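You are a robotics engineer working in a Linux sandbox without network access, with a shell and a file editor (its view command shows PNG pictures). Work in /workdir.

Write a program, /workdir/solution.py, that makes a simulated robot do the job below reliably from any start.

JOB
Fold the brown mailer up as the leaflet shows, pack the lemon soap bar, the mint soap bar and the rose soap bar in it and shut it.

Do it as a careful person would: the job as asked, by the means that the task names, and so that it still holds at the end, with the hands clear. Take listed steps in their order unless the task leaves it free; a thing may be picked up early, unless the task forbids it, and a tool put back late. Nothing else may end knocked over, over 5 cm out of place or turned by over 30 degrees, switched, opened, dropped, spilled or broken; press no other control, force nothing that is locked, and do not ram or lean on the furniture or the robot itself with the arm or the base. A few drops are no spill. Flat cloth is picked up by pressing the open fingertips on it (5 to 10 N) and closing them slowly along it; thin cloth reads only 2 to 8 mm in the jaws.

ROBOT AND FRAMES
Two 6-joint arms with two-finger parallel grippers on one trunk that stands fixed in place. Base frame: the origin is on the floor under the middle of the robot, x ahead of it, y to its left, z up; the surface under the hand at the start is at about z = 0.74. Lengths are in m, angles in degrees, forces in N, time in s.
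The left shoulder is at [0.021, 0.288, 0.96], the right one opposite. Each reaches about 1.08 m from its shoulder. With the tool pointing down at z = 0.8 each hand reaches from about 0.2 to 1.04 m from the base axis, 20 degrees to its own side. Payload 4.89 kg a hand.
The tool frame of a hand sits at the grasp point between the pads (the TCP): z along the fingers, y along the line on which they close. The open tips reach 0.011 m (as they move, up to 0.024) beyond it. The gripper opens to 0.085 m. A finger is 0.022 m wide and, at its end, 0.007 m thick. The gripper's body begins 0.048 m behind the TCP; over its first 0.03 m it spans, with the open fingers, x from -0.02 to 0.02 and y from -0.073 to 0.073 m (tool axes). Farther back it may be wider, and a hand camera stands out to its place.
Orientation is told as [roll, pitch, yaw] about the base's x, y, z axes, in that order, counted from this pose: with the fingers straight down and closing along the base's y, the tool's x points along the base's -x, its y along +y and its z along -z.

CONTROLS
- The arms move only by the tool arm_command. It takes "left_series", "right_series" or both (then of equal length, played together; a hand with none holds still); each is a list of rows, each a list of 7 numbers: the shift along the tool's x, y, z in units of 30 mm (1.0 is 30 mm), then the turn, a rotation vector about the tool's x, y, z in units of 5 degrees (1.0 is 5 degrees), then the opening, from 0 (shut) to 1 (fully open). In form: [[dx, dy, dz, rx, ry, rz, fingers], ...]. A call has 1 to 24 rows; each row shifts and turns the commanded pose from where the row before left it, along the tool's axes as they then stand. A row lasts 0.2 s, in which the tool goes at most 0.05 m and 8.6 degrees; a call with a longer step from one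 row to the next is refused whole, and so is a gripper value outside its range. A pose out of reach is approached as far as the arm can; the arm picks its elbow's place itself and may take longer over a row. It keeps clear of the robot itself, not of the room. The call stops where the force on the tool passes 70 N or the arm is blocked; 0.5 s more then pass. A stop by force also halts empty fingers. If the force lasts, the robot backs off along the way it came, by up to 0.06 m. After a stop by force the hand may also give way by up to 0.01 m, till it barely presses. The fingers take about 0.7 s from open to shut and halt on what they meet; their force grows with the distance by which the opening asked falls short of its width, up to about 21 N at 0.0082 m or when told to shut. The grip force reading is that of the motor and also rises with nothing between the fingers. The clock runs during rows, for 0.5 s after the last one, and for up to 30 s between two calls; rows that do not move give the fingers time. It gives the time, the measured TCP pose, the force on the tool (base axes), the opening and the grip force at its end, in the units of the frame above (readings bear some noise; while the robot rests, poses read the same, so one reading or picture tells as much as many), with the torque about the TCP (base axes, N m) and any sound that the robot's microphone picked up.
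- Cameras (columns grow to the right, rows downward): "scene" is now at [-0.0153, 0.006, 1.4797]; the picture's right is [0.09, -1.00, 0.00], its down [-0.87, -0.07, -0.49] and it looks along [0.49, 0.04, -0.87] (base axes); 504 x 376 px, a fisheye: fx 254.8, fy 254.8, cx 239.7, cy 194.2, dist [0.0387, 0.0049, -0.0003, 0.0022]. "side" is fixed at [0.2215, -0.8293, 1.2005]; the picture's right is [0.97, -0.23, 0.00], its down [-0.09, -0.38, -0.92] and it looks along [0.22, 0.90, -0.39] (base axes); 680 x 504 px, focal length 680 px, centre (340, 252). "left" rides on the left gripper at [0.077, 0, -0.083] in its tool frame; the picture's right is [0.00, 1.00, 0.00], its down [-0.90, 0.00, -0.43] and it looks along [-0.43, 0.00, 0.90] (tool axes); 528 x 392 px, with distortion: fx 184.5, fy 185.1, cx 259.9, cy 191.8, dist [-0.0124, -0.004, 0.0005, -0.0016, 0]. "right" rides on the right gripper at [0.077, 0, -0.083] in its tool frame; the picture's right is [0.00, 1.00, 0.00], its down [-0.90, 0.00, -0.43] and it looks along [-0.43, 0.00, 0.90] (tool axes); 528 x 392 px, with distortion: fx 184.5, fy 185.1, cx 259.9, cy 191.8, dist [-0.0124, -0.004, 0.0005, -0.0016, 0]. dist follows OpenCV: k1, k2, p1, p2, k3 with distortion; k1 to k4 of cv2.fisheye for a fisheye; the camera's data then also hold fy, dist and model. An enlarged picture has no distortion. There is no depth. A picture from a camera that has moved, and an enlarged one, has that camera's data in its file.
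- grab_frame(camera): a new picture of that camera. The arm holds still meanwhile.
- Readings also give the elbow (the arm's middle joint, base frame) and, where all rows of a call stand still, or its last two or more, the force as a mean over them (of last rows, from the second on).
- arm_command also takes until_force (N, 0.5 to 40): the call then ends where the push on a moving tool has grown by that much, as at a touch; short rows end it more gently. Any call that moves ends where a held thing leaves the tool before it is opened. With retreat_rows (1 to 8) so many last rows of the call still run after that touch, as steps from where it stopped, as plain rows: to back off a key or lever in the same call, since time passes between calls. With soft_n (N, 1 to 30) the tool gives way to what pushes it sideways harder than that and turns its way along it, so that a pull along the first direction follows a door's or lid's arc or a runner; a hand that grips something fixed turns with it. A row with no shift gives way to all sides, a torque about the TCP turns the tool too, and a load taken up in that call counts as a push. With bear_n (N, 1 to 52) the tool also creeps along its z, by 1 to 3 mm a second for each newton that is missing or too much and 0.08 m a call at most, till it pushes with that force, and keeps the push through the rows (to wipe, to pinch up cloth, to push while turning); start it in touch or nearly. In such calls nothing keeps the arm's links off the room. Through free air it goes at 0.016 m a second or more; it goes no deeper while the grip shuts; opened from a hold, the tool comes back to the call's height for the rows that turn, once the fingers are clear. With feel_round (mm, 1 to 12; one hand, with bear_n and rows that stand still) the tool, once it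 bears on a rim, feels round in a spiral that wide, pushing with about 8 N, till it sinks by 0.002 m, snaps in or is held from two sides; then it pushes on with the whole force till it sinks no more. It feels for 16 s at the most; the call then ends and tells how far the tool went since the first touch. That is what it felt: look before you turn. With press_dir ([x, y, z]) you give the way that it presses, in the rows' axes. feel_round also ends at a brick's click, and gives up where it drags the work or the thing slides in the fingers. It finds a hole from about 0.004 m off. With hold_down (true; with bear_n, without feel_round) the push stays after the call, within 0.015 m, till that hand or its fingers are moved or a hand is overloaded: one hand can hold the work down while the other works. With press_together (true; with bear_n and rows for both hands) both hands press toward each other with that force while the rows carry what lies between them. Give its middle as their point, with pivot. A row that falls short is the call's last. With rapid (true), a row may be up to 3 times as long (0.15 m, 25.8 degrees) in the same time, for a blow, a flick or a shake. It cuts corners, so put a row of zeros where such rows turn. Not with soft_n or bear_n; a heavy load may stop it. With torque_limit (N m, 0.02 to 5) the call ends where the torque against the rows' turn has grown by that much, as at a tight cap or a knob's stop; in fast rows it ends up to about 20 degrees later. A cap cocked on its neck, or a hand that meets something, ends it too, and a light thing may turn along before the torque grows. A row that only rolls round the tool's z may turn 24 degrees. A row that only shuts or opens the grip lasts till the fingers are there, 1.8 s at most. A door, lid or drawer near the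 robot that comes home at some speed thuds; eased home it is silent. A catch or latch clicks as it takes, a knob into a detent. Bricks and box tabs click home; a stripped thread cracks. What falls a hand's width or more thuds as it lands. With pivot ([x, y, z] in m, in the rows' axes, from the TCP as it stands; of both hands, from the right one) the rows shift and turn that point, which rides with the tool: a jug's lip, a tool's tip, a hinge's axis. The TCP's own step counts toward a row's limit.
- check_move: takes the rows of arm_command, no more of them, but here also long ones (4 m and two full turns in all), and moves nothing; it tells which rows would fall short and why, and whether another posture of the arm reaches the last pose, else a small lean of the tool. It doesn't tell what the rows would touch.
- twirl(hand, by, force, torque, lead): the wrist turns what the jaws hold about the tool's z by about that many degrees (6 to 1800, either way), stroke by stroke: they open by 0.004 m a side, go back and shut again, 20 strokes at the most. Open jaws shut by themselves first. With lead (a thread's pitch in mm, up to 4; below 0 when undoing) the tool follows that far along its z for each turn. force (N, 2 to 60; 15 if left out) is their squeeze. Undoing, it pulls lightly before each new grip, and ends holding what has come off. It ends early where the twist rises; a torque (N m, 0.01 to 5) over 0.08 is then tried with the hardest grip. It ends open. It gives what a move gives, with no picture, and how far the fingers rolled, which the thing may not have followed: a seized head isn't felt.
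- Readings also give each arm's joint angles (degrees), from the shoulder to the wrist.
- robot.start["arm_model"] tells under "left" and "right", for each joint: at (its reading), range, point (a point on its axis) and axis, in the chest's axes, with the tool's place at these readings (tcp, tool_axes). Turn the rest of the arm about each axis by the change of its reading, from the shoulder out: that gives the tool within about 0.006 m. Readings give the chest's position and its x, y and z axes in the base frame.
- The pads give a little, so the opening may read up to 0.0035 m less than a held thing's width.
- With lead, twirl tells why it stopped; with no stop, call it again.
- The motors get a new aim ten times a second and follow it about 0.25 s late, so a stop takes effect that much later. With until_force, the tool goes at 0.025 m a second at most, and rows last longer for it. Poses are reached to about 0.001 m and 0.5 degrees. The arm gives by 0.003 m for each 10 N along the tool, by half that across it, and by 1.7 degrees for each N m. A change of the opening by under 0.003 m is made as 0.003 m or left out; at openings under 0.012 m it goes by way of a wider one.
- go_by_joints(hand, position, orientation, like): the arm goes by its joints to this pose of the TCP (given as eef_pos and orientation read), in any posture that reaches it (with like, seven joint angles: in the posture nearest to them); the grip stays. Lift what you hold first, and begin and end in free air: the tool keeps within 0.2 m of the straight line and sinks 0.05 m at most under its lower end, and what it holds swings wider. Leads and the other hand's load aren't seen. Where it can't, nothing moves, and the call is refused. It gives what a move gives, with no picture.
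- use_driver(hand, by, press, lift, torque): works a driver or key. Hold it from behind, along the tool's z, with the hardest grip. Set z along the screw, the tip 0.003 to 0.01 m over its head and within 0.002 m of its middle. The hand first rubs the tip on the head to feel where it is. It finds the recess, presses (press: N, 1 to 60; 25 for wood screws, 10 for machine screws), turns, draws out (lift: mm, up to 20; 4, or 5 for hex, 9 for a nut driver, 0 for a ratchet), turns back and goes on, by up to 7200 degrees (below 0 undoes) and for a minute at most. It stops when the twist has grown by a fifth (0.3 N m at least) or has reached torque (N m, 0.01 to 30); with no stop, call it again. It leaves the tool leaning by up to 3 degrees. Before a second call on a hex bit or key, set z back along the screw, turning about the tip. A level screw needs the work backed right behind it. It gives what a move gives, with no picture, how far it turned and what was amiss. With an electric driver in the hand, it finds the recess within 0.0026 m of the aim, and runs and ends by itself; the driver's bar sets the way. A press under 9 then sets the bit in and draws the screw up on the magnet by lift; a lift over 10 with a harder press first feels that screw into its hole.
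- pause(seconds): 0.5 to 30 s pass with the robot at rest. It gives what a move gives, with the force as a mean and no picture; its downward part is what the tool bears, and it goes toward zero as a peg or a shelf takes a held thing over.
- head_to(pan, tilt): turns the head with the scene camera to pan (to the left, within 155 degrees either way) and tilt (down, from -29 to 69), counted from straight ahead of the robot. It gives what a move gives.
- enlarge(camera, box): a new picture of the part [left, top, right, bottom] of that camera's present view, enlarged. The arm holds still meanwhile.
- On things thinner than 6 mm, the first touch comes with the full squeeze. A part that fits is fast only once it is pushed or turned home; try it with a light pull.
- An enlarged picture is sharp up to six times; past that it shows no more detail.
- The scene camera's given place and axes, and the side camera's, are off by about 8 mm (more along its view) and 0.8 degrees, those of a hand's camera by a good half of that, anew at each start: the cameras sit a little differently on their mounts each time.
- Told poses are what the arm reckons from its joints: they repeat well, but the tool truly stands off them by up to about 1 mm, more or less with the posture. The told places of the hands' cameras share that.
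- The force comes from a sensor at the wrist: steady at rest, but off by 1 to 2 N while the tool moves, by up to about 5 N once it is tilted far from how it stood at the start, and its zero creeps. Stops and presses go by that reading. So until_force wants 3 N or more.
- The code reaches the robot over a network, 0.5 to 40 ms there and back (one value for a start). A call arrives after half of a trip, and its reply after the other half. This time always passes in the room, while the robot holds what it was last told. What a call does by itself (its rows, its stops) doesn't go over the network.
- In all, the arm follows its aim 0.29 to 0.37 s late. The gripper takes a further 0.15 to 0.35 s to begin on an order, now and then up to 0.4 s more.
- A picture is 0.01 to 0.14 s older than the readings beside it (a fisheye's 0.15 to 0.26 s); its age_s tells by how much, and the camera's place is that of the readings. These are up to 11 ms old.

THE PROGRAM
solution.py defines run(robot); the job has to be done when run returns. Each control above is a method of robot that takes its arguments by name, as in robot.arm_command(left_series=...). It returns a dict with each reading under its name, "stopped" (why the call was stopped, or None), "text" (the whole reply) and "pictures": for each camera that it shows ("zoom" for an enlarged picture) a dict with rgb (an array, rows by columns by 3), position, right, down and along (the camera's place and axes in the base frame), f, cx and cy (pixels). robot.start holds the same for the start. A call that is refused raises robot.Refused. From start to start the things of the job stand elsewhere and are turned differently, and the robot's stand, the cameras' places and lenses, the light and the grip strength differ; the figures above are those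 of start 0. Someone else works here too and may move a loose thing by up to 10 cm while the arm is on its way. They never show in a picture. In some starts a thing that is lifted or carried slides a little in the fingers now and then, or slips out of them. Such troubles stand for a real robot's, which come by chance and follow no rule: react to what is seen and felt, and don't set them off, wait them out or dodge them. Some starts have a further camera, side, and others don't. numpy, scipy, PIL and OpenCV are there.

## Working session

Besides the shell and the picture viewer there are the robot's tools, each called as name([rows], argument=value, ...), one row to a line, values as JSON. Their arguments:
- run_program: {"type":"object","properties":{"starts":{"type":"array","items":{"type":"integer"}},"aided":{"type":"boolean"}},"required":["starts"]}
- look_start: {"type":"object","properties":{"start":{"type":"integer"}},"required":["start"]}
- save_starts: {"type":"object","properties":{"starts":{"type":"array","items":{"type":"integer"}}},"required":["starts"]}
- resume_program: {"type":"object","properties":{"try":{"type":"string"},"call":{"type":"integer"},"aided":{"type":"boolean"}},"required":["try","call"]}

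Start 0 reads:
clock: 0.0
left_eef_pos: [0.5437, 0.1367, 1.007]
left_orientation: [0.0, 0.0, 0.1]
left_force: [0.0, 0.0, 0.0]
left_torque: [0.0, 0.0, 0.0]
left_grip_width: 0.0851
left_grasp_force: 0.0
left_joint angles: [16.5, 10.1, 0.0, 99.2, 109.3, 90.0, 16.6]
left_elbow: [0.129, 0.3921, 1.3781]
right_eef_pos: [0.5774, -0.3497, 1.0223]
right_orientation: [0.0, -0.1, 0.1]
right_force: [0.0, 0.0, 0.0]
right_torque: [0.0, 0.0, 0.0]
right_grip_width: 0.0851
right_grasp_force: 0.1
right_joint angles: [-7.2, 4.2, 0.0, 103.6, 107.9, 90.0, -7.2]
right_elbow: [0.0922, -0.4169, 1.384]
chest position: [-0.0003, -0.0001, 0.96]
chest axes: [[1.0, 0.0004, 0.0], [-0.0004, 1.0, 0.0], [0.0, 0.0, 1.0]]
head pan, tilt: [4.9, 60.7]
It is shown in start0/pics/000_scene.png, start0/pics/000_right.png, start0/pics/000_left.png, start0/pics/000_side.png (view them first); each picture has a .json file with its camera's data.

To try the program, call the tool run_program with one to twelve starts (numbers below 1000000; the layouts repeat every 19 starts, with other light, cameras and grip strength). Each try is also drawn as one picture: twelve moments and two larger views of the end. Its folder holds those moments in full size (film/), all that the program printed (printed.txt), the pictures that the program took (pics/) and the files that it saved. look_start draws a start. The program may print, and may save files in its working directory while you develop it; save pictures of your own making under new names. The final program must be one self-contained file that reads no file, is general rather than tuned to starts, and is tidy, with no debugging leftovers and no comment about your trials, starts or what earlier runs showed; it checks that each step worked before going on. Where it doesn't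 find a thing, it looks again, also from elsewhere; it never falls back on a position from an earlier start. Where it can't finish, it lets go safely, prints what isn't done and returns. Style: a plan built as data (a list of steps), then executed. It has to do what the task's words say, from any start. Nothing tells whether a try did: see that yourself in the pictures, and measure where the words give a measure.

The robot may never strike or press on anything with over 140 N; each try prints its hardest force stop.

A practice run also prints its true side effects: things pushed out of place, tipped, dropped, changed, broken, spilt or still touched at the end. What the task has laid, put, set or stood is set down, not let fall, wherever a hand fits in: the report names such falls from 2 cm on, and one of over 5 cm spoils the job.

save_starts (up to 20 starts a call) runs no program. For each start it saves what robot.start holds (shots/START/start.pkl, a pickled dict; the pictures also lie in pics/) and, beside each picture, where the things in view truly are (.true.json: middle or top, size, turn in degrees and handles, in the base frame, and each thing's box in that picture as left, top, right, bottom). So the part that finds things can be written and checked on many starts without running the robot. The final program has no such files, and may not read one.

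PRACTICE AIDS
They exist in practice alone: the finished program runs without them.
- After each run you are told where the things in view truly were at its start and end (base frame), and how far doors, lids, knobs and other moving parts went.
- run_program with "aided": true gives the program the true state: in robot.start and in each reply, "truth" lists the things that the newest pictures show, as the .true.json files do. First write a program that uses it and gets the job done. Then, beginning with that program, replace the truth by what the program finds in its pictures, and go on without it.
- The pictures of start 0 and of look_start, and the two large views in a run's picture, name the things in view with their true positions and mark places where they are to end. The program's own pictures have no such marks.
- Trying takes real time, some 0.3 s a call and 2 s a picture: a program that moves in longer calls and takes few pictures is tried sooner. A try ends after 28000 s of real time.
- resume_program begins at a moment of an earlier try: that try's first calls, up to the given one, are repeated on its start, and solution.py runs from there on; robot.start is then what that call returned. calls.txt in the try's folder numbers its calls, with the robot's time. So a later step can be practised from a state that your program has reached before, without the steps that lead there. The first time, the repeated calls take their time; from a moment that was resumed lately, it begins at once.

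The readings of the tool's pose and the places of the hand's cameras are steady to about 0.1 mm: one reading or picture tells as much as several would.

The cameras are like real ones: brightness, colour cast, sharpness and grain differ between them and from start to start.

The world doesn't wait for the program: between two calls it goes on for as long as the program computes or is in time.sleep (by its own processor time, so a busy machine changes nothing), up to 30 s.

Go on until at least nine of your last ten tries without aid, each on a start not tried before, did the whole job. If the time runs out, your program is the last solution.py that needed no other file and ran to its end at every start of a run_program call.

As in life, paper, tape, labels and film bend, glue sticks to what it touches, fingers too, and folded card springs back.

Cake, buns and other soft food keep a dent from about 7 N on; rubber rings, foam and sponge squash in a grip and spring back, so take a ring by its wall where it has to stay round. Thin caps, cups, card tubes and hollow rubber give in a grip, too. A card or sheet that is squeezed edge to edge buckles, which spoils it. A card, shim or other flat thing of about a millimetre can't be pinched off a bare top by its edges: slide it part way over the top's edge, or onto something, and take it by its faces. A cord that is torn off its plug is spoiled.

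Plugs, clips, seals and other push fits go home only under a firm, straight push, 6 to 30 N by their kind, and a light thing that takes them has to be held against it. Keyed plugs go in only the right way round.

```bash
cd /workdir; ls -laR . | head -50; nproc; free -g; python3 -c "import cv2, numpy, scipy; print(cv2.__version__, numpy.__version__, scipy.__version__)"; for f in start0/pics/*.json; do echo $f; cat $f; echo; done
```

```text
.:
total 16
drwxr-xr-x  4 agent agent 4096 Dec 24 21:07 .
drwxr-xr-x 22 root  root  4096 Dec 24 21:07 ..
drwxr-xr-x  2 agent agent 4096 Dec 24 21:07 pics
drwxr-xr-x  3 agent agent 4096 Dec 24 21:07 start0

./pics:
total 8
drwxr-xr-x 2 agent agent 4096 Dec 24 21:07 .
drwxr-xr-x 4 agent agent 4096 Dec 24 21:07 ..

./start0:
total 12
drwxr-xr-x 3 agent agent 4096 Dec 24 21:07 .
drwxr-xr-x 4 agent agent 4096 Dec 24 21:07 ..
drwxr-xr-x 2 agent agent 4096 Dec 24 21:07 pics

./start0/pics:
total 1440
drwxr-xr-x 2 agent agent   4096 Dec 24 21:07 .
drwxr-xr-x 3 agent agent   4096 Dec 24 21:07 ..
-rw-r--r-- 1 agent agent    274 Jan  1  1970 000_left.json
-rw-r--r-- 1 agent agent 318142 Jan  1  1970 000_left.png
-rw-r--r-- 1 agent agent    274 Jan  1  1970 000_right.json
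-rw-r--r-- 1 agent agent 288907 Jan  1  1970 000_right.png
-rw-r--r-- 1 agent agent    274 Jan  1  1970 000_scene.json
-rw-r--r-- 1 agent agent 290848 Jan  1  1970 000_scene.png
-rw-r--r-- 1 agent agent    199 Jan  1  1970 000_side.json
-rw-r--r-- 1 agent agent 542108 Jan  1  1970 000_side.png
2
               total        used        free      shared  buff/cache   available
Mem:               3           0           3           0           0           3
Swap:              0           0           0
4.12.0 2.3.5 1.16.1
start0/pics/000_left.json
{"position": [0.4664, 0.1365, 1.0902], "right": [-0.0018, 1.0, -0.0012], "down": [0.903, 0.0021, 0.4297], "along": [0.4297, -0.0002, -0.903], "f": 184.5, "cx": 259.9, "cy": 191.8, "fy": 185.1, "dist": [-0.0124, -0.004, 0.0005, -0.0016, 0], "model": "radial", "age_s": 0.033}
start0/pics/000_right.json
{"position": [0.5009, -0.3501, 1.1063], "right": [-0.0014, 1.0, -0.0007], "down": [0.9026, 0.0015, 0.4305], "along": [0.4305, -0.0, -0.9026], "f": 184.5, "cx": 259.9, "cy": 191.8, "fy": 185.1, "dist": [-0.0124, -0.004, 0.0005, -0.0016, 0], "model": "radial", "age_s": 0.032}
start0/pics/000_scene.json
{"position": [-0.0153, 0.006, 1.4797], "right": [0.0852, -0.9964, 0.0], "down": [-0.8688, -0.0743, -0.4896], "along": [0.4878, 0.0417, -0.8719], "f": 254.8, "cx": 239.7, "cy": 194.2, "fy": 254.8, "dist": [0.0387, 0.0049, -0.0003, 0.0022], "model": "fisheye", "age_s": 0.219}
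start0/pics/000_side.json
{"position": [0.2215, -0.8293, 1.2005], "right": [0.9721, -0.2345, 0.0], "down": [-0.0911, -0.3776, -0.9215], "along": [0.2161, 0.8958, -0.3884], "f": 679.9, "cx": 340.0, "cy": 252.0, "age_s": 0.029}
```

View /workdir/start0/pics/000_scene.png

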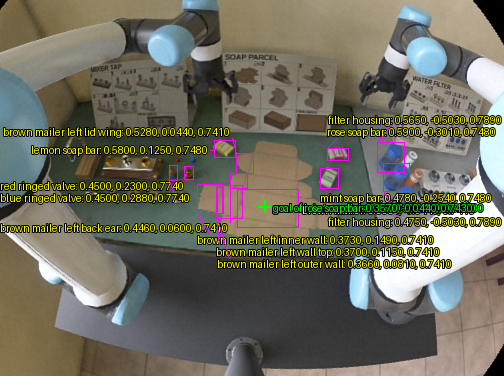

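View /workdir/start0/pics/000_right.png

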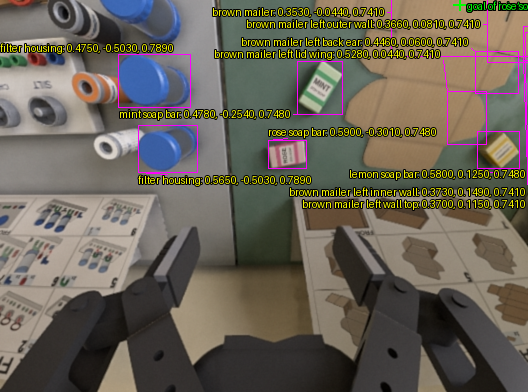

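View /workdir/start0/pics/000_left.png

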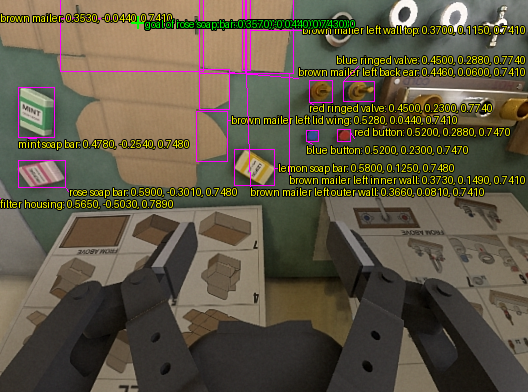

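View /workdir/start0/pics/000_side.png

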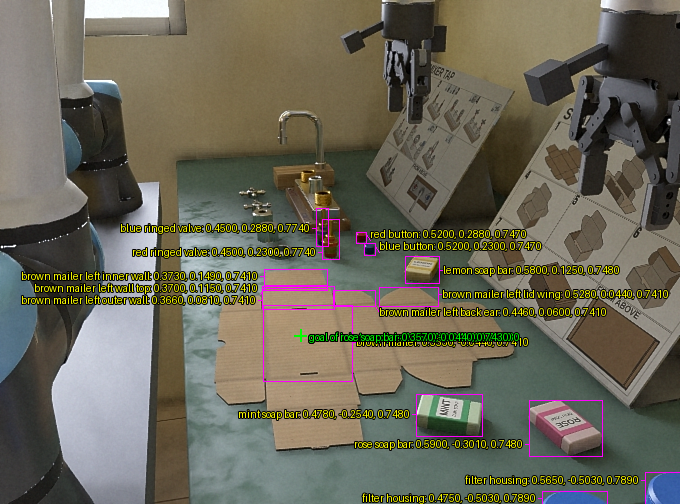

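save_starts(starts=[0,1,2,3,4,5,6,7,8,9,10,11,12,13,14,15,16,17,18])

```text
shots/0: start.pkl, pics/000_scene.true.json, pics/000_right.true.json, pics/000_left.true.json, pics/000_side.true.json
shots/1: start.pkl, pics/000_scene.true.json, pics/000_right.true.json, pics/000_left.true.json, pics/000_side.true.json
shots/2: start.pkl, pics/000_scene.true.json, pics/000_right.true.json, pics/000_left.true.json, pics/000_side.true.json
shots/3: start.pkl, pics/000_scene.true.json, pics/000_right.true.json, pics/000_left.true.json, pics/000_side.true.json
shots/4: start.pkl, pics/000_scene.true.json, pics/000_right.true.json, pics/000_left.true.json, pics/000_side.true.json
shots/5: start.pkl, pics/000_scene.true.json, pics/000_right.true.json, pics/000_left.true.json, pics/000_side.true.json
shots/6: start.pkl, pics/000_scene.true.json, pics/000_right.true.json, pics/000_left.true.json, pics/000_side.true.json
shots/7: start.pkl, pics/000_scene.true.json, pics/000_right.true.json, pics/000_left.true.json, pics/000_side.true.json
shots/8: start.pkl, pics/000_scene.true.json, pics/000_right.true.json, pics/000_left.true.json, pics/000_side.true.json
shots/9: start.pkl, pics/000_scene.true.json, pics/000_right.true.json, pics/000_left.true.json, pics/000_side.true.json
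shots/10: start.pkl, pics/000_scene.true.json, pics/000_right.true.json, pics/000_left.true.json, pics/000_side.true.json
shots/11: start.pkl, pics/000_scene.true.json, pics/000_right.true.json, pics/000_left.true.json, pics/000_side.true.json
shots/12: start.pkl, pics/000_scene.true.json, pics/000_right.true.json, pics/000_left.true.json, pics/000_side.true.json
shots/13: start.pkl, pics/000_scene.true.json, pics/000_right.true.json, pics/000_left.true.json, pics/000_side.true.json
shots/14: start.pkl, pics/000_scene.true.json, pics/000_right.true.json, pics/000_left.true.json, pics/000_side.true.json
shots/15: start.pkl, pics/000_scene.true.json, pics/000_right.true.json, pics/000_left.true.json, pics/000_side.true.json
shots/16: start.pkl, pics/000_scene.true.json, pics/000_right.true.json, pics/000_left.true.json, pics/000_side.true.json
shots/17: start.pkl, pics/000_scene.true.json, pics/000_right.true.json, pics/000_left.true.json, pics/000_side.true.json
shots/18: start.pkl, pics/000_scene.true.json, pics/000_right.true.json, pics/000_left.true.json, pics/000_side.true.json
```

```bash
cd /workdir; cat > solution.py <<'EOF'
import numpy as np
def run(robot):
    s = robot.start
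    for k, v in s.items():
        if k != 'pictures':
            print(k, v)
    r = robot.enlarge(camera="scene", box=[215, 45, 345, 140])
    print(r['text'])
    for b in ([222,62,262,92],[256,62,296,92],[290,62,330,92],[222,84,262,114],[256,84,296,114],[292,84,332,114],[222,106,262,136],[258,106,298,136],[296,106,336,136]):
        r = robot.enlarge(camera="scene", box=b)
    r = robot.enlarge(camera="scene", box=[185, 130, 360, 255])
EOF
```

```text
(no output)
```

run_program(starts=[0], aided=true)

```text
start 0: the program ran to its end; ended at 0 s after 11 calls; force stops 0; side effects: none; picture: runs/002_start0/film.png
truly, at the start (base frame, m): brown mailer middle [0.353, -0.044, 0.741], turned -96.0 degrees; lemon soap bar middle [0.58, 0.125, 0.748], turned -33.0 degrees; brown mailer inside top [0.357, -0.044, 0.743], turned -96.0 degrees; mint soap bar middle [0.478, -0.254, 0.748], turned 62.0 degrees; rose soap bar middle [0.59, -0.301, 0.748], turned -170.0 degrees; filter housing middle [0.565, -0.503, 0.789], turned -90.0 degrees; blue button middle [0.52, 0.23, 0.747], turned -90.0 degrees; red ringed valve middle [0.45, 0.23, 0.774], turned -90.0 degrees; brown mailer left lid wing middle [0.528, 0.044, 0.741], turned to 0.0 degrees (shut 90.0, open 0.0); filter housing middle [0.475, -0.503, 0.789], turned -90.0 degrees; brown mailer left back ear middle [0.446, 0.06, 0.741], turned to 0.0 degrees (shut 90.0, open 0.0); red button middle [0.52, 0.288, 0.747], turned -90.0 degrees; blue ringed valve middle [0.45, 0.288, 0.774], turned -90.0 degrees; brown mailer left inner wall middle [0.373, 0.149, 0.741], turned to -0.0 degrees (shut 90.0, open 0.0); brown mailer left wall top middle [0.37, 0.115, 0.741], turned to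 -0.0 degrees (shut 90.0, open 0.0); brown mailer left outer wall middle [0.366, 0.081, 0.741], turned to -0.0 degrees (shut 90.0, open 0.0)
truly, at the end (base frame, m): brown mailer middle [0.353, -0.044, 0.741], turned -96.0 degrees; lemon soap bar middle [0.58, 0.125, 0.748], turned -33.0 degrees; brown mailer inside top [0.357, -0.044, 0.743], turned -96.0 degrees; mint soap bar middle [0.478, -0.254, 0.748], turned 62.0 degrees; rose soap bar middle [0.59, -0.301, 0.748], turned -170.0 degrees; filter housing middle [0.565, -0.503, 0.789], turned -90.0 degrees; blue button middle [0.52, 0.23, 0.747], turned -90.0 degrees; red ringed valve middle [0.45, 0.23, 0.774], turned -90.0 degrees; brown mailer left lid wing middle [0.528, 0.044, 0.741], turned to 0.0 degrees (shut 90.0, open 0.0); filter housing middle [0.475, -0.503, 0.789], turned -90.0 degrees; brown mailer left back ear middle [0.446, 0.06, 0.741], turned to 0.0 degrees (shut 90.0, open 0.0); red button middle [0.52, 0.288, 0.747], turned -90.0 degrees; blue ringed valve middle [0.45, 0.288, 0.774], turned -90.0 degrees; brown mailer left inner wall middle [0.373, 0.149, 0.741], turned to -0.0 degrees (shut 90.0, open 0.0); brown mailer left wall top middle [0.37, 0.115, 0.741], turned to -0.0 degrees (shut 90.0, open 0.0); brown mailer left outer wall middle [0.366, 0.081, 0.741], turned to -0.0 degrees (shut 90.0, open 0.0)
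truly, parts that move: brown mailer left lid wing turns from 90 (shut) to 0 (open) degrees: 0 at the start, 0 to 0 on the way, 0 at the end; brown mailer left back ear turns from 90 (shut) to 0 (open) degrees: 0 at the start, 0 to 0 on the way, 0 at the end; brown mailer left inner wall turns from 90 (shut) to 0 (open) degrees: -0 at the start, -0 to -0 on the way, -0 at the end; brown mailer left wall top turns from 90 (shut) to 0 (open) degrees: -0 at the start, -0 to -0 on the way, -0 at the end; brown mailer left outer wall turns from 90 (shut) to 0 (open) degrees: -0 at the start, -0 to -0 on the way, -0 at the end
ves': 'turns', 'axis': [0.99, -0.1, 0.0], 'pivot': [0.446, 0.037, 0.741], 'now': 0.0, 'shut_open': [90.0, 0.0]}, {'name': 'red button', 'centre': [0.52, 0.288, 0.747], 'size': [0.018, 0.018, 0.015], 'yaw': -90.0, 'tilt': 0, 'foot_top_z': [0.74, 0.755]}, {'name': 'blue ringed valve', 'centre': [0.45, 0.288, 0.774], 'size': [0.028, 0.028, 0.068], 'yaw': -90.0, 'tilt': 0, 'foot_top_z': [0.74, 0.808]}, {'name': 'brown mailer left inner wall', 'centre': [0.373, 0.149, 0.741], 'handles': [[0.376, 0.172, 0.741]], 'moves': 'turns', 'axis': [0.99, -0.1, 0.0], 'pivot': [0.37, 0.119, 0.741], 'now': -0.0, 'shut_open': [90.0, 0.0]}, {'name': 'brown mailer left wall top', 'centre': [0.37, 0.115, 0.741], 'moves': 'turns', 'axis': [0.99, -0.1, 0.0], 'pivot': [0.369, 0.112, 0.741], 'now': -0.0, 'shut_open': [90.0, 0.0]}, {'name': 'brown mailer left outer wall', 'centre': [0.366, 0.081, 0.741], 'moves': 'turns', 'axis': [0.99, -0.1, 0.0], 'pivot': [0.363, 0.049, 0.741], 'now': -0.0, 'shut_open': [90.0, 0.0]}]
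arm_model {'left': {'at': [16.53, 10.07, 0.0, 99.21, 109.3, 89.99, 16.58], 'range': [[-170.0, 170.0], [-95.0, 112.0], [0.0, 0.0], [2.0, 164.0], [-66.0, 273.0], [-170.0, 170.0], [-175.0, 175.0]], 'point': [[0.06, 0.42, 0.0], [0.0207, 0.2877, 0.0], [0.0207, 0.2877, 0.0], [0.1293, 0.3921, 0.4185], [0.484, 0.2869, 0.289], [0.4478, 0.1651, 0.289], [0.5437, 0.1366, 0.189]], 'axis': [[0.0, 0.0, -1.0], [0.2845, 0.9587, 0.0], [0.0, 0.0, 0.0], [0.2845, 0.9587, 0.0], [-0.2845, -0.9587, 0.0], [0.9587, -0.2845, 0.0004], [-0.0003, 0.0003, 1.0]], 'slides': [False, False, False, False, False, False, False], 'tcp': [0.5438, 0.1366, 0.047], 'tool_axes': [[-1.0, -0.0008, -0.0003], [-0.0008, 1.0, -0.0003], [0.0003, -0.0003, -1.0]]}, 'right': {'at': [-7.16, 4.17, 0.0, 103.6, 107.86, 89.99, -7.19], 'range': [[-170.0, 170.0], [-95.0, 112.0], [0.0, 0.0], [2.0, 164.0], [-66.0, 273.0], [-170.0, 170.0], [-175.0, 175.0]], 'point': [[0.06, -0.42, 0.0], [0.0772, -0.2831, 0.0], [0.0772, -0.2831, 0.0], [0.0915, -0.4169, 0.4239], [0.4619, -0.4634, 0.3042], [0.4777, -0.3374, 0.3042], [0.5771, -0.3499, 0.2044]], 'axis': [[0.0, 0.0, 1.0], [0.1246, 0.9922, 0.0], [0.0, 0.0, 0.0], [0.1246, 0.9922, 0.0], [-0.1246, -0.9922, 0.0], [-0.9922, 0.1246, -0.0015], [0.0015, 0.0001, -1.0]], 'slides': [False, False, False, False, False, False, False], 'tcp': [0.5773, -0.3499, 0.0623], 'tool_axes': [[-1.0, -0.0005, -0.0015], [-0.0005, 1.0, 0.0001], [0.0015, 0.0001, -1.0]]}}
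3.32 times; it has an f, cx and cy of its own
```

```bash
cd /workdir; ls -R runs | head -70; cat runs/002_start0/calls.txt; head -c 2500 runs/002_start0/printed.txt; echo; python3 - <<'EOF'
import json
for c in ['scene','left','right','side']:
    d=json.load(open(f'shots/0/pics/000_{c}.true.json'))
    print(c)
    for t in d if isinstance(d,list) else d.items():
        if 'mailer' in str(t) or 'soap' in str(t): print('  ',t)
EOF
```

```text
runs:
002_start0

runs/002_start0:
calls.txt
film
film.png
pics
printed.txt
solution.py

runs/002_start0/film:
00_0s.png
01_0s.png
02_0s.png
03_0s.png
04_0s.png
05_0s.png
06_0s.png
07_0s.png
08_0s.png
09_0s.png
10_0s.png
11_0s.png

runs/002_start0/pics:
000_left.json
000_left.png
000_right.json
000_right.png
000_scene.json
000_scene.png
000_side.json
000_side.png
001_zoom.json
001_zoom.png
002_zoom.json
002_zoom.png
003_zoom.json
003_zoom.png
004_zoom.json
004_zoom.png
005_zoom.json
005_zoom.png
006_zoom.json
006_zoom.png
007_zoom.json
007_zoom.png
008_zoom.json
008_zoom.png
009_zoom.json
009_zoom.png
010_zoom.json
010_zoom.png
011_zoom.json
011_zoom.png
1 0.1 s enlarge
2 0.1 s enlarge
3 0.1 s enlarge
4 0.1 s enlarge
5 0.1 s enlarge
6 0.1 s enlarge
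7 0.1 s enlarge
8 0.1 s enlarge
9 0.2 s enlarge
10 0.2 s enlarge
11 0.2 s enlarge
stopped None
text clock: 0.0
left_eef_pos: [0.5437, 0.1367, 1.007]
left_orientation: [0.0, 0.0, 0.1]
left_force: [0.0, 0.0, 0.0]
left_torque: [0.0, 0.0, 0.0]
left_grip_width: 0.0851
left_grasp_force: 0.0
left_joint angles: [16.5, 10.1, 0.0, 99.2, 109.3, 90.0, 16.6]
left_elbow: [0.129, 0.3921, 1.3781]
right_eef_pos: [0.5774, -0.3497, 1.0223]
right_orientation: [0.0, -0.1, 0.1]
right_force: [0.0, 0.0, 0.0]
right_torque: [0.0, 0.0, 0.0]
right_grip_width: 0.0851
right_grasp_force: 0.1
right_joint angles: [-7.2, 4.2, 0.0, 103.6, 107.9, 90.0, -7.2]
right_elbow: [0.0922, -0.4169, 1.384]
chest position: [-0.0003, -0.0001, 0.96]
chest axes: [[1.0, 0.0004, 0.0], [-0.0004, 1.0, 0.0], [0.0, 0.0, 1.0]]
head pan, tilt: [4.9, 60.7]
clock 0.0
left_eef_pos [0.5437, 0.1367, 1.007]
left_orientation [0.0, 0.0, 0.1]
left_force [0.0, 0.0, 0.0]
left_torque [0.0, 0.0, 0.0]
left_grip_width 0.0851
left_grasp_force 0.0
left_joint angles [16.5, 10.1, 0.0, 99.2, 109.3, 90.0, 16.6]
left_elbow [0.129, 0.3921, 1.3781]
right_eef_pos [0.5774, -0.3497, 1.0223]
right_orientation [0.0, -0.1, 0.1]
right_force [0.0, 0.0, 0.0]
right_torque [0.0, 0.0, 0.0]
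right_grip_width 0.0851
right_grasp_force 0.1
right_joint angles [-7.2, 4.2, 0.0, 103.6, 107.9, 90.0, -7.2]
right_elbow [0.0922, -0.4169, 1.384]
chest position [-0.0003, -0.0001, 0.96]
chest axes [[1.0, 0.0004, 0.0], [-0.0004, 1.0, 0.0], [0.0, 0.0, 1.0]]
head pan, tilt [4.9, 60.7]
truth [{'name': 'brown mailer', 'centre': [0.353, -0.044, 0.741], 'size': [0.186, 0.103, 0.003], 'yaw': -96.0, 'tilt': 0, 'foot_top_z': [0.74, 0.743]}, {'name': 'lemon soap bar', 'centre': [0.58, 0.125, 0.748], 'size': [0.042, 0.068, 0.017], 'yaw': -33.0, 'tilt': 0, 'foot_top_z': [0.74, 0.757]}, {'name': 'brown mailer inside', 'top': [0.357, -0.044, 0.743], 'size': [0.142, 0.076], 'yaw': -96.0}, {'name': 'mint soap bar', 'centre': [0.478, -0.254, 0.748], 'size': [0.042, 0.068, 0.017], 'yaw': 62.0, 'tilt': 0, 'foot_top_z': [0.74, 0.757]}, {'name': 'rose soap bar', 'centre': [0.59, -0.301, 0.748], 'size': [0.042, 0.068, 0.017], 'yaw': -170.0, 'tilt': 0, 'foot_top_z': [0.74, 0.757]}, {'name': 'filter housing', 'centre': [0.565, -0.503, 0.789], 'size': [0.057, 0.057, 0.098], 'yaw': -90.0, 'tilt': 0, 'foot_top_z': [0.74, 0.838]}, {'name': 'blue button', 'centre': [0.52, 0.23, 0.747], 'size': [0.018, 0.018, 0.015], 'yaw': -90.0, 'tilt': 0, 'foot_top_z': [0.74, 0.755]}, {'name': 'red ringed valve', 'centre': [0.45, 0.23, 0.774], 'size': [0.028, 0.028, 0.068], 'yaw': -90.0, '
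scene
   ('things', [{'name': 'brown mailer', 'centre': [0.353, -0.044, 0.741], 'size': [0.186, 0.103, 0.003], 'yaw': -96.0, 'tilt': 0, 'foot_top_z': [0.74, 0.743], 'box': [237, 189, 298, 227]}, {'name': 'lemon soap bar', 'centre': [0.58, 0.125, 0.748], 'size': [0.042, 0.068, 0.017], 'yaw': -33.0, 'tilt': 0, 'foot_top_z': [0.74, 0.757], 'box': [214, 140, 235, 157]}, {'name': 'brown mailer inside', 'top': [0.357, -0.044, 0.743], 'size': [0.142, 0.076], 'yaw': -96.0}, {'name': 'mint soap bar', 'centre': [0.478, -0.254, 0.748], 'size': [0.042, 0.068, 0.017], 'yaw': 62.0, 'tilt': 0, 'foot_top_z': [0.74, 0.757], 'box': [320, 168, 338, 188]}, {'name': 'rose soap bar', 'centre': [0.59, -0.301, 0.748], 'size': [0.042, 0.068, 0.017], 'yaw': -170.0, 'tilt': 0, 'foot_top_z': [0.74, 0.757], 'box': [327, 148, 348, 160]}, {'name': 'filter housing', 'centre': [0.565, -0.503, 0.789], 'size': [0.057, 0.057, 0.098], 'yaw': -90.0, 'tilt': 0, 'foot_top_z': [0.74, 0.838], 'box': [377, 142, 404, 172]}, {'name': 'blue button', 'centre': [0.52, 0.23, 0.747], 'size': [0.018, 0.018, 0.015], 'yaw': -90.0, 'tilt': 0, 'foot_top_z': [0.74, 0.755]}, {'name': 'red ringed valve', 'centre': [0.45, 0.23, 0.774], 'size': [0.028, 0.028, 0.068], 'yaw': -90.0, 'tilt': 0, 'foot_top_z': [0.74, 0.808], 'box': [184, 166, 193, 179]}, {'name': 'brown mailer left lid wing', 'centre': [0.528, 0.044, 0.741], 'handles': [[0.54, 0.066, 0.741]], 'moves': 'turns', 'axis': [0.99, -0.1, 0.0], 'pivot': [0.524, 0.021, 0.741], 'now': 0.0, 'shut_open': [90.0, 0.0], 'box': [236, 153, 253, 173]}, {'name': 'filter housing', 'centre': [0.475, -0.503, 0.789], 'size': [0.057, 0.057, 0.098], 'yaw': -90.0, 'tilt': 0, 'foot_top_z': [0.74, 0.838], 'box': [383, 163, 409, 191]}, {'name': 'brown mailer left back ear', 'centre': [0.446, 0.06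, 0.741], 'handles': [[0.444, 0.077, 0.741]], 'moves': 'turns', 'axis': [0.99, -0.1, 0.0], 'pivot': [0.446, 0.037, 0.741], 'now': 0.0, 'shut_open': [90.0, 0.0], 'box': [230, 173, 247, 188]}, {'name': 'red button', 'centre': [0.52, 0.288, 0.747], 'size': [0.018, 0.018, 0.015], 'yaw': -90.0, 'tilt': 0, 'foot_top_z': [0.74, 0.755]}, {'name': 'blue ringed valve', 'centre': [0.45, 0.288, 0.774], 'size': [0.028, 0.028, 0.068], 'yaw': -90.0, 'tilt': 0, 'foot_top_z': [0.74, 0.808], 'box': [169, 165, 177, 180]}, {'name': 'brown mailer left inner wall', 'centre': [0.373, 0.149, 0.741], 'handles': [[0.376, 0.172, 0.741]], 'moves': 'turns', 'axis': [0.99, -0.1, 0.0], 'pivot': [0.37, 0.119, 0.741], 'now': -0.0, 'shut_open': [90.0, 0.0], 'box': [197, 184, 222, 213]}, {'name': 'brown mailer left wall top', 'centre': [0.37, 0.115, 0.741], 'moves': 'turns', 'axis': [0.99, -0.1, 0.0], 'pivot': [0.369, 0.112, 0.741], 'now': -0.0, 'shut_open': [90.0, 0.0], 'box': [216, 187, 223, 213]}, {'name': 'brown mailer left outer wall', 'centre': [0.366, 0.081, 0.741], 'moves': 'turns', 'axis': [0.99, -0.1, 0.0], 'pivot': [0.363, 0.049, 0.741], 'now': -0.0, 'shut_open': [90.0, 0.0], 'box': [217, 185, 242, 218]}])
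left
   ('things', [{'name': 'brown mailer', 'centre': [0.353, -0.044, 0.741], 'size': [0.186, 0.103, 0.003], 'yaw': -96.0, 'tilt': 0, 'foot_top_z': [0.74, 0.743], 'box': [60, -36, 203, 71]}, {'name': 'lemon soap bar', 'centre': [0.58, 0.125, 0.748], 'size': [0.042, 0.068, 0.017], 'yaw': -33.0, 'tilt': 0, 'foot_top_z': [0.74, 0.757], 'box': [234, 149, 274, 185]}, {'name': 'brown mailer inside', 'top': [0.357, -0.044, 0.743], 'size': [0.142, 0.076], 'yaw': -96.0}, {'name': 'mint soap bar', 'centre': [0.478, -0.254, 0.748], 'size': [0.042, 0.068, 0.017], 'yaw': 62.0, 'tilt': 0, 'foot_top_z': [0.74, 0.757], 'box': [18, 87, 54, 137]}, {'name': 'rose soap bar', 'centre': [0.59, -0.301, 0.748], 'size': [0.042, 0.068, 0.017], 'yaw': -170.0, 'tilt': 0, 'foot_top_z': [0.74, 0.757], 'box': [18, 160, 65, 187]}, {'name': 'filter housing', 'centre': [0.565, -0.503, 0.789], 'size': [0.057, 0.057, 0.098], 'yaw': -90.0, 'tilt': 0, 'foot_top_z': [0.74, 0.838], 'box': [-36, 160, -33, 175]}, {'name': 'blue button', 'centre': [0.52, 0.23, 0.747], 'size': [0.018, 0.018, 0.015], 'yaw': -90.0, 'tilt': 0, 'foot_top_z': [0.74, 0.755], 'box': [306, 130, 318, 141]}, {'name': 'red ringed valve', 'centre': [0.45, 0.23, 0.774], 'size': [0.028, 0.028, 0.068], 'yaw': -90.0, 'tilt': 0, 'foot_top_z': [0.74, 0.808], 'box': [309, 80, 332, 102]}, {'name': 'brown mailer left lid wing', 'centre': [0.528, 0.044, 0.741], 'handles': [[0.54, 0.066, 0.741]], 'moves': 'turns', 'axis': [0.99, -0.1, 0.0], 'pivot': [0.524, 0.021, 0.741], 'now': 0.0, 'shut_open': [90.0, 0.0], 'box': [196, 111, 227, 161]}, {'name': 'filter housing', 'centre': [0.475, -0.503, 0.789], 'size': [0.057, 0.057, 0.098], 'yaw': -90.0, 'tilt': 0, 'foot_top_z': [0.74, 0.838]}, {'name': 'brown mailer left back ear', 'centre': [0.446, 0.06, 0.741],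 'handles': [[0.444, 0.077, 0.741]], 'moves': 'turns', 'axis': [0.99, -0.1, 0.0], 'pivot': [0.446, 0.037, 0.741], 'now': 0.0, 'shut_open': [90.0, 0.0], 'box': [199, 69, 229, 109]}, {'name': 'red button', 'centre': [0.52, 0.288, 0.747], 'size': [0.018, 0.018, 0.015], 'yaw': -90.0, 'tilt': 0, 'foot_top_z': [0.74, 0.755], 'box': [337, 129, 350, 141]}, {'name': 'blue ringed valve', 'centre': [0.45, 0.288, 0.774], 'size': [0.028, 0.028, 0.068], 'yaw': -90.0, 'tilt': 0, 'foot_top_z': [0.74, 0.808], 'box': [343, 81, 374, 101]}, {'name': 'brown mailer left inner wall', 'centre': [0.373, 0.149, 0.741], 'handles': [[0.376, 0.172, 0.741]], 'moves': 'turns', 'axis': [0.99, -0.1, 0.0], 'pivot': [0.37, 0.119, 0.741], 'now': -0.0, 'shut_open': [90.0, 0.0], 'box': [245, -10, 293, 73]}, {'name': 'brown mailer left wall top', 'centre': [0.37, 0.115, 0.741], 'moves': 'turns', 'axis': [0.99, -0.1, 0.0], 'pivot': [0.369, 0.112, 0.741], 'now': -0.0, 'shut_open': [90.0, 0.0], 'box': [242, -11, 250, 70]}, {'name': 'brown mailer left outer wall', 'centre': [0.366, 0.081, 0.741], 'moves': 'turns', 'axis': [0.99, -0.1, 0.0], 'pivot': [0.363, 0.049, 0.741], 'now': -0.0, 'shut_open': [90.0, 0.0], 'box': [199, -21, 246, 73]}])
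right
   ('things', [{'name': 'brown mailer', 'centre': [0.353, -0.044, 0.741], 'size': [0.186, 0.103, 0.003], 'yaw': -96.0, 'tilt': 0, 'foot_top_z': [0.74, 0.743], 'box': [391, -32, 532, 56]}, {'name': 'lemon soap bar', 'centre': [0.58, 0.125, 0.748], 'size': [0.042, 0.068, 0.017], 'yaw': -33.0, 'tilt': 0, 'foot_top_z': [0.74, 0.757], 'box': [477, 131, 519, 168]}, {'name': 'brown mailer inside', 'top': [0.357, -0.044, 0.743], 'size': [0.142, 0.076], 'yaw': -96.0}, {'name': 'mint soap bar', 'centre': [0.478, -0.254, 0.748], 'size': [0.042, 0.068, 0.017], 'yaw': 62.0, 'tilt': 0, 'foot_top_z': [0.74, 0.757], 'box': [297, 61, 342, 114]}, {'name': 'rose soap bar', 'centre': [0.59, -0.301, 0.748], 'size': [0.042, 0.068, 0.017], 'yaw': -170.0, 'tilt': 0, 'foot_top_z': [0.74, 0.757], 'box': [268, 140, 306, 168]}, {'name': 'filter housing', 'centre': [0.565, -0.503, 0.789], 'size': [0.057, 0.057, 0.098], 'yaw': -90.0, 'tilt': 0, 'foot_top_z': [0.74, 0.838], 'box': [138, 125, 197, 172]}, {'name': 'blue button', 'centre': [0.52, 0.23, 0.747], 'size': [0.018, 0.018, 0.015], 'yaw': -90.0, 'tilt': 0, 'foot_top_z': [0.74, 0.755]}, {'name': 'red ringed valve', 'centre': [0.45, 0.23, 0.774], 'size': [0.028, 0.028, 0.068], 'yaw': -90.0, 'tilt': 0, 'foot_top_z': [0.74, 0.808]}, {'name': 'brown mailer left lid wing', 'centre': [0.528, 0.044, 0.741], 'handles': [[0.54, 0.066, 0.741]], 'moves': 'turns', 'axis': [0.99, -0.1, 0.0], 'pivot': [0.524, 0.021, 0.741], 'now': 0.0, 'shut_open': [90.0, 0.0], 'box': [447, 91, 486, 144]}, {'name': 'filter housing', 'centre': [0.475, -0.503, 0.789], 'size': [0.057, 0.057, 0.098], 'yaw': -90.0, 'tilt': 0, 'foot_top_z': [0.74, 0.838], 'box': [118, 54, 190, 107]}, {'name': 'brown mailer left back ear', 'centre': [0.446, 0.06, 0.741], 'handles': [[0.444, 0.077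, 0.741]], 'moves': 'turns', 'axis': [0.99, -0.1, 0.0], 'pivot': [0.446, 0.037, 0.741], 'now': 0.0, 'shut_open': [90.0, 0.0], 'box': [475, 51, 518, 93]}, {'name': 'red button', 'centre': [0.52, 0.288, 0.747], 'size': [0.018, 0.018, 0.015], 'yaw': -90.0, 'tilt': 0, 'foot_top_z': [0.74, 0.755]}, {'name': 'blue ringed valve', 'centre': [0.45, 0.288, 0.774], 'size': [0.028, 0.028, 0.068], 'yaw': -90.0, 'tilt': 0, 'foot_top_z': [0.74, 0.808]}, {'name': 'brown mailer left inner wall', 'centre': [0.373, 0.149, 0.741], 'handles': [[0.376, 0.172, 0.741]], 'moves': 'turns', 'axis': [0.99, -0.1, 0.0], 'pivot': [0.37, 0.119, 0.741], 'now': -0.0, 'shut_open': [90.0, 0.0], 'box': [525, 32, 543, 62]}, {'name': 'brown mailer left wall top', 'centre': [0.37, 0.115, 0.741], 'moves': 'turns', 'axis': [0.99, -0.1, 0.0], 'pivot': [0.369, 0.112, 0.741], 'now': -0.0, 'shut_open': [90.0, 0.0], 'box': [523, 26, 543, 60]}, {'name': 'brown mailer left outer wall', 'centre': [0.366, 0.081, 0.741], 'moves': 'turns', 'axis': [0.99, -0.1, 0.0], 'pivot': [0.363, 0.049, 0.741], 'now': -0.0, 'shut_open': [90.0, 0.0], 'box': [487, -21, 543, 62]}])
side
   ('things', [{'name': 'brown mailer', 'centre': [0.353, -0.044, 0.741], 'size': [0.186, 0.103, 0.003], 'yaw': -96.0, 'tilt': 0, 'foot_top_z': [0.74, 0.743], 'box': [263, 305, 352, 381]}, {'name': 'lemon soap bar', 'centre': [0.58, 0.125, 0.748], 'size': [0.042, 0.068, 0.017], 'yaw': -33.0, 'tilt': 0, 'foot_top_z': [0.74, 0.757], 'box': [405, 256, 439, 283]}, {'name': 'brown mailer inside', 'top': [0.357, -0.044, 0.743], 'size': [0.142, 0.076], 'yaw': -96.0}, {'name': 'mint soap bar', 'centre': [0.478, -0.254, 0.748], 'size': [0.042, 0.068, 0.017], 'yaw': 62.0, 'tilt': 0, 'foot_top_z': [0.74, 0.757], 'box': [416, 394, 482, 436]}, {'name': 'rose soap bar',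 'centre': [0.59, -0.301, 0.748], 'size': [0.042, 0.068, 0.017], 'yaw': -170.0, 'tilt': 0, 'foot_top_z': [0.74, 0.757], 'box': [529, 400, 602, 456]}, {'name': 'filter housing', 'centre': [0.565, -0.503, 0.789], 'size': [0.057, 0.057, 0.098], 'yaw': -90.0, 'tilt': 0, 'foot_top_z': [0.74, 0.838], 'box': [645, 472, 680, 504]}, {'name': 'blue button', 'centre': [0.52, 0.23, 0.747], 'size': [0.018, 0.018, 0.015], 'yaw': -90.0, 'tilt': 0, 'foot_top_z': [0.74, 0.755], 'box': [364, 243, 375, 255]}, {'name': 'red ringed valve', 'centre': [0.45, 0.23, 0.774], 'size': [0.028, 0.028, 0.068], 'yaw': -90.0, 'tilt': 0, 'foot_top_z': [0.74, 0.808], 'box': [322, 219, 339, 259]}, {'name': 'brown mailer left lid wing', 'centre': [0.528, 0.044, 0.741], 'handles': [[0.54, 0.066, 0.741]], 'moves': 'turns', 'axis': [0.99, -0.1, 0.0], 'pivot': [0.524, 0.021, 0.741], 'now': 0.0, 'shut_open': [90.0, 0.0], 'box': [379, 287, 438, 306]}, {'name': 'filter housing', 'centre': [0.475, -0.503, 0.789], 'size': [0.057, 0.057, 0.098], 'yaw': -90.0, 'tilt': 0, 'foot_top_z': [0.74, 0.838], 'box': [542, 491, 607, 504]}, {'name': 'brown mailer left back ear', 'centre': [0.446, 0.06, 0.741], 'handles': [[0.444, 0.077, 0.741]], 'moves': 'turns', 'axis': [0.99, -0.1, 0.0], 'pivot': [0.446, 0.037, 0.741], 'now': 0.0, 'shut_open': [90.0, 0.0], 'box': [333, 290, 375, 306]}, {'name': 'red button', 'centre': [0.52, 0.288, 0.747], 'size': [0.018, 0.018, 0.015], 'yaw': -90.0, 'tilt': 0, 'foot_top_z': [0.74, 0.755], 'box': [356, 232, 366, 243]}, {'name': 'blue ringed valve', 'centre': [0.45, 0.288, 0.774], 'size': [0.028, 0.028, 0.068], 'yaw': -90.0, 'tilt': 0, 'foot_top_z': [0.74, 0.808], 'box': [316, 208, 328, 246]}, {'name': 'brown mailer left inner wall', 'centre': [0.373, 0.149, 0.741], 'handles': [[0.376, 0.172, 0.741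]], 'moves': 'turns', 'axis': [0.99, -0.1, 0.0], 'pivot': [0.37, 0.119, 0.741], 'now': -0.0, 'shut_open': [90.0, 0.0], 'box': [264, 269, 327, 288]}, {'name': 'brown mailer left wall top', 'centre': [0.37, 0.115, 0.741], 'moves': 'turns', 'axis': [0.99, -0.1, 0.0], 'pivot': [0.369, 0.112, 0.741], 'now': -0.0, 'shut_open': [90.0, 0.0], 'box': [264, 285, 327, 290]}, {'name': 'brown mailer left outer wall', 'centre': [0.366, 0.081, 0.741], 'moves': 'turns', 'axis': [0.99, -0.1, 0.0], 'pivot': [0.363, 0.049, 0.741], 'now': -0.0, 'shut_open': [90.0, 0.0], 'box': [262, 286, 334, 309]}])
```

View /workdir/runs/002_start0/pics/001_zoom.png

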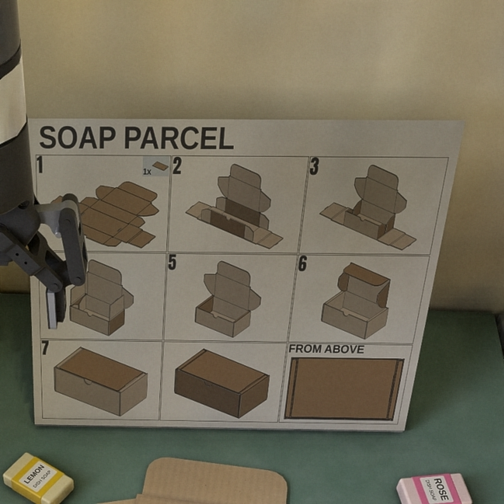

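View /workdir/runs/002_start0/pics/011_zoom.png

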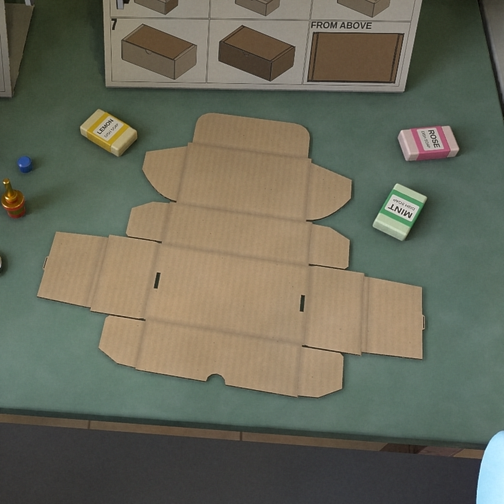

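View /workdir/runs/002_start0/film.png

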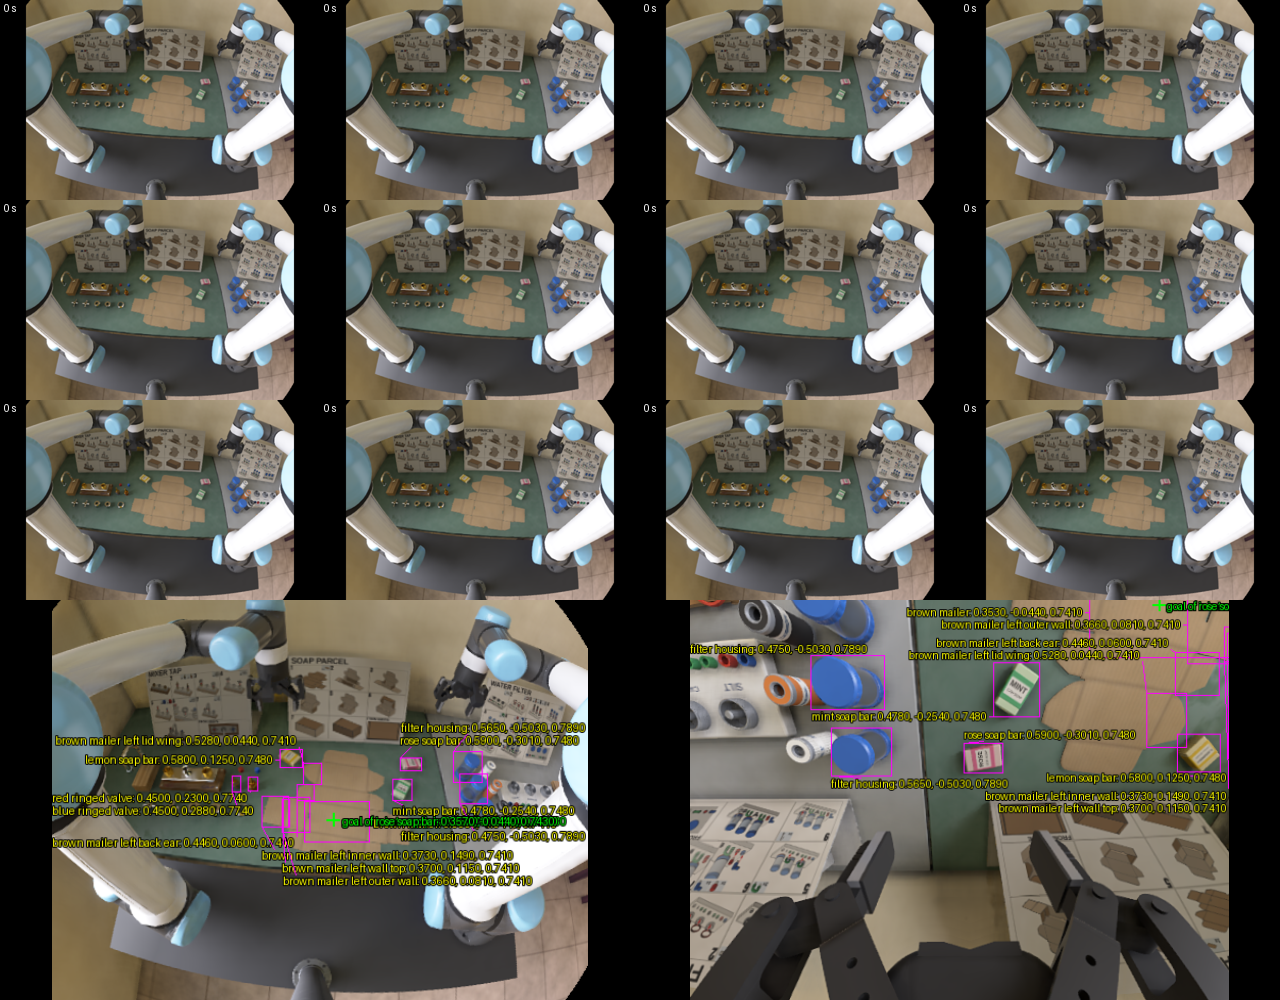

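```bash
cd /workdir; python3 - <<'EOF'
from PIL import Image
ims=[Image.open(f'runs/002_start0/pics/{i:03d}_zoom.png') for i in range(2,11)]
print([i.size for i in ims])
w,h=ims[0].size
M=Image.new('RGB',(3*w,3*h))
for k,i in enumerate(ims): M.paste(i,((k%3)*w,(k//3)*h))
M.save('pics/leaflet.png')
ims=[Image.open(f'shots/{i}/pics/000_scene.png') for i in range(19)]
print([i.size for i in ims])
EOF
ls shots/*/pics | head -40
```

```text
[(504, 504), (504, 504), (504, 504), (504, 504), (504, 504), (504, 504), (504, 504), (504, 504), (504, 504)]
[(504, 376), (504, 376), (504, 376), (504, 376), (504, 376), (504, 376), (504, 376), (504, 376), (504, 376), (504, 376), (504, 376), (504, 376), (504, 376), (504, 376), (504, 376), (504, 376), (504, 376), (504, 376), (504, 376)]
shots/0/pics:
000_left.json
000_left.png
000_left.true.json
000_right.json
000_right.png
000_right.true.json
000_scene.json
000_scene.png
000_scene.true.json
000_side.json
000_side.png
000_side.true.json

shots/1/pics:
000_left.json
000_left.png
000_left.true.json
000_right.json
000_right.png
000_right.true.json
000_scene.json
000_scene.png
000_scene.true.json
000_side.json
000_side.png
000_side.true.json

shots/10/pics:
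000_left.json
000_left.png
000_left.true.json
000_right.json
000_right.png
000_right.true.json
000_scene.json
000_scene.png
000_scene.true.json
000_side.json
000_side.png
```

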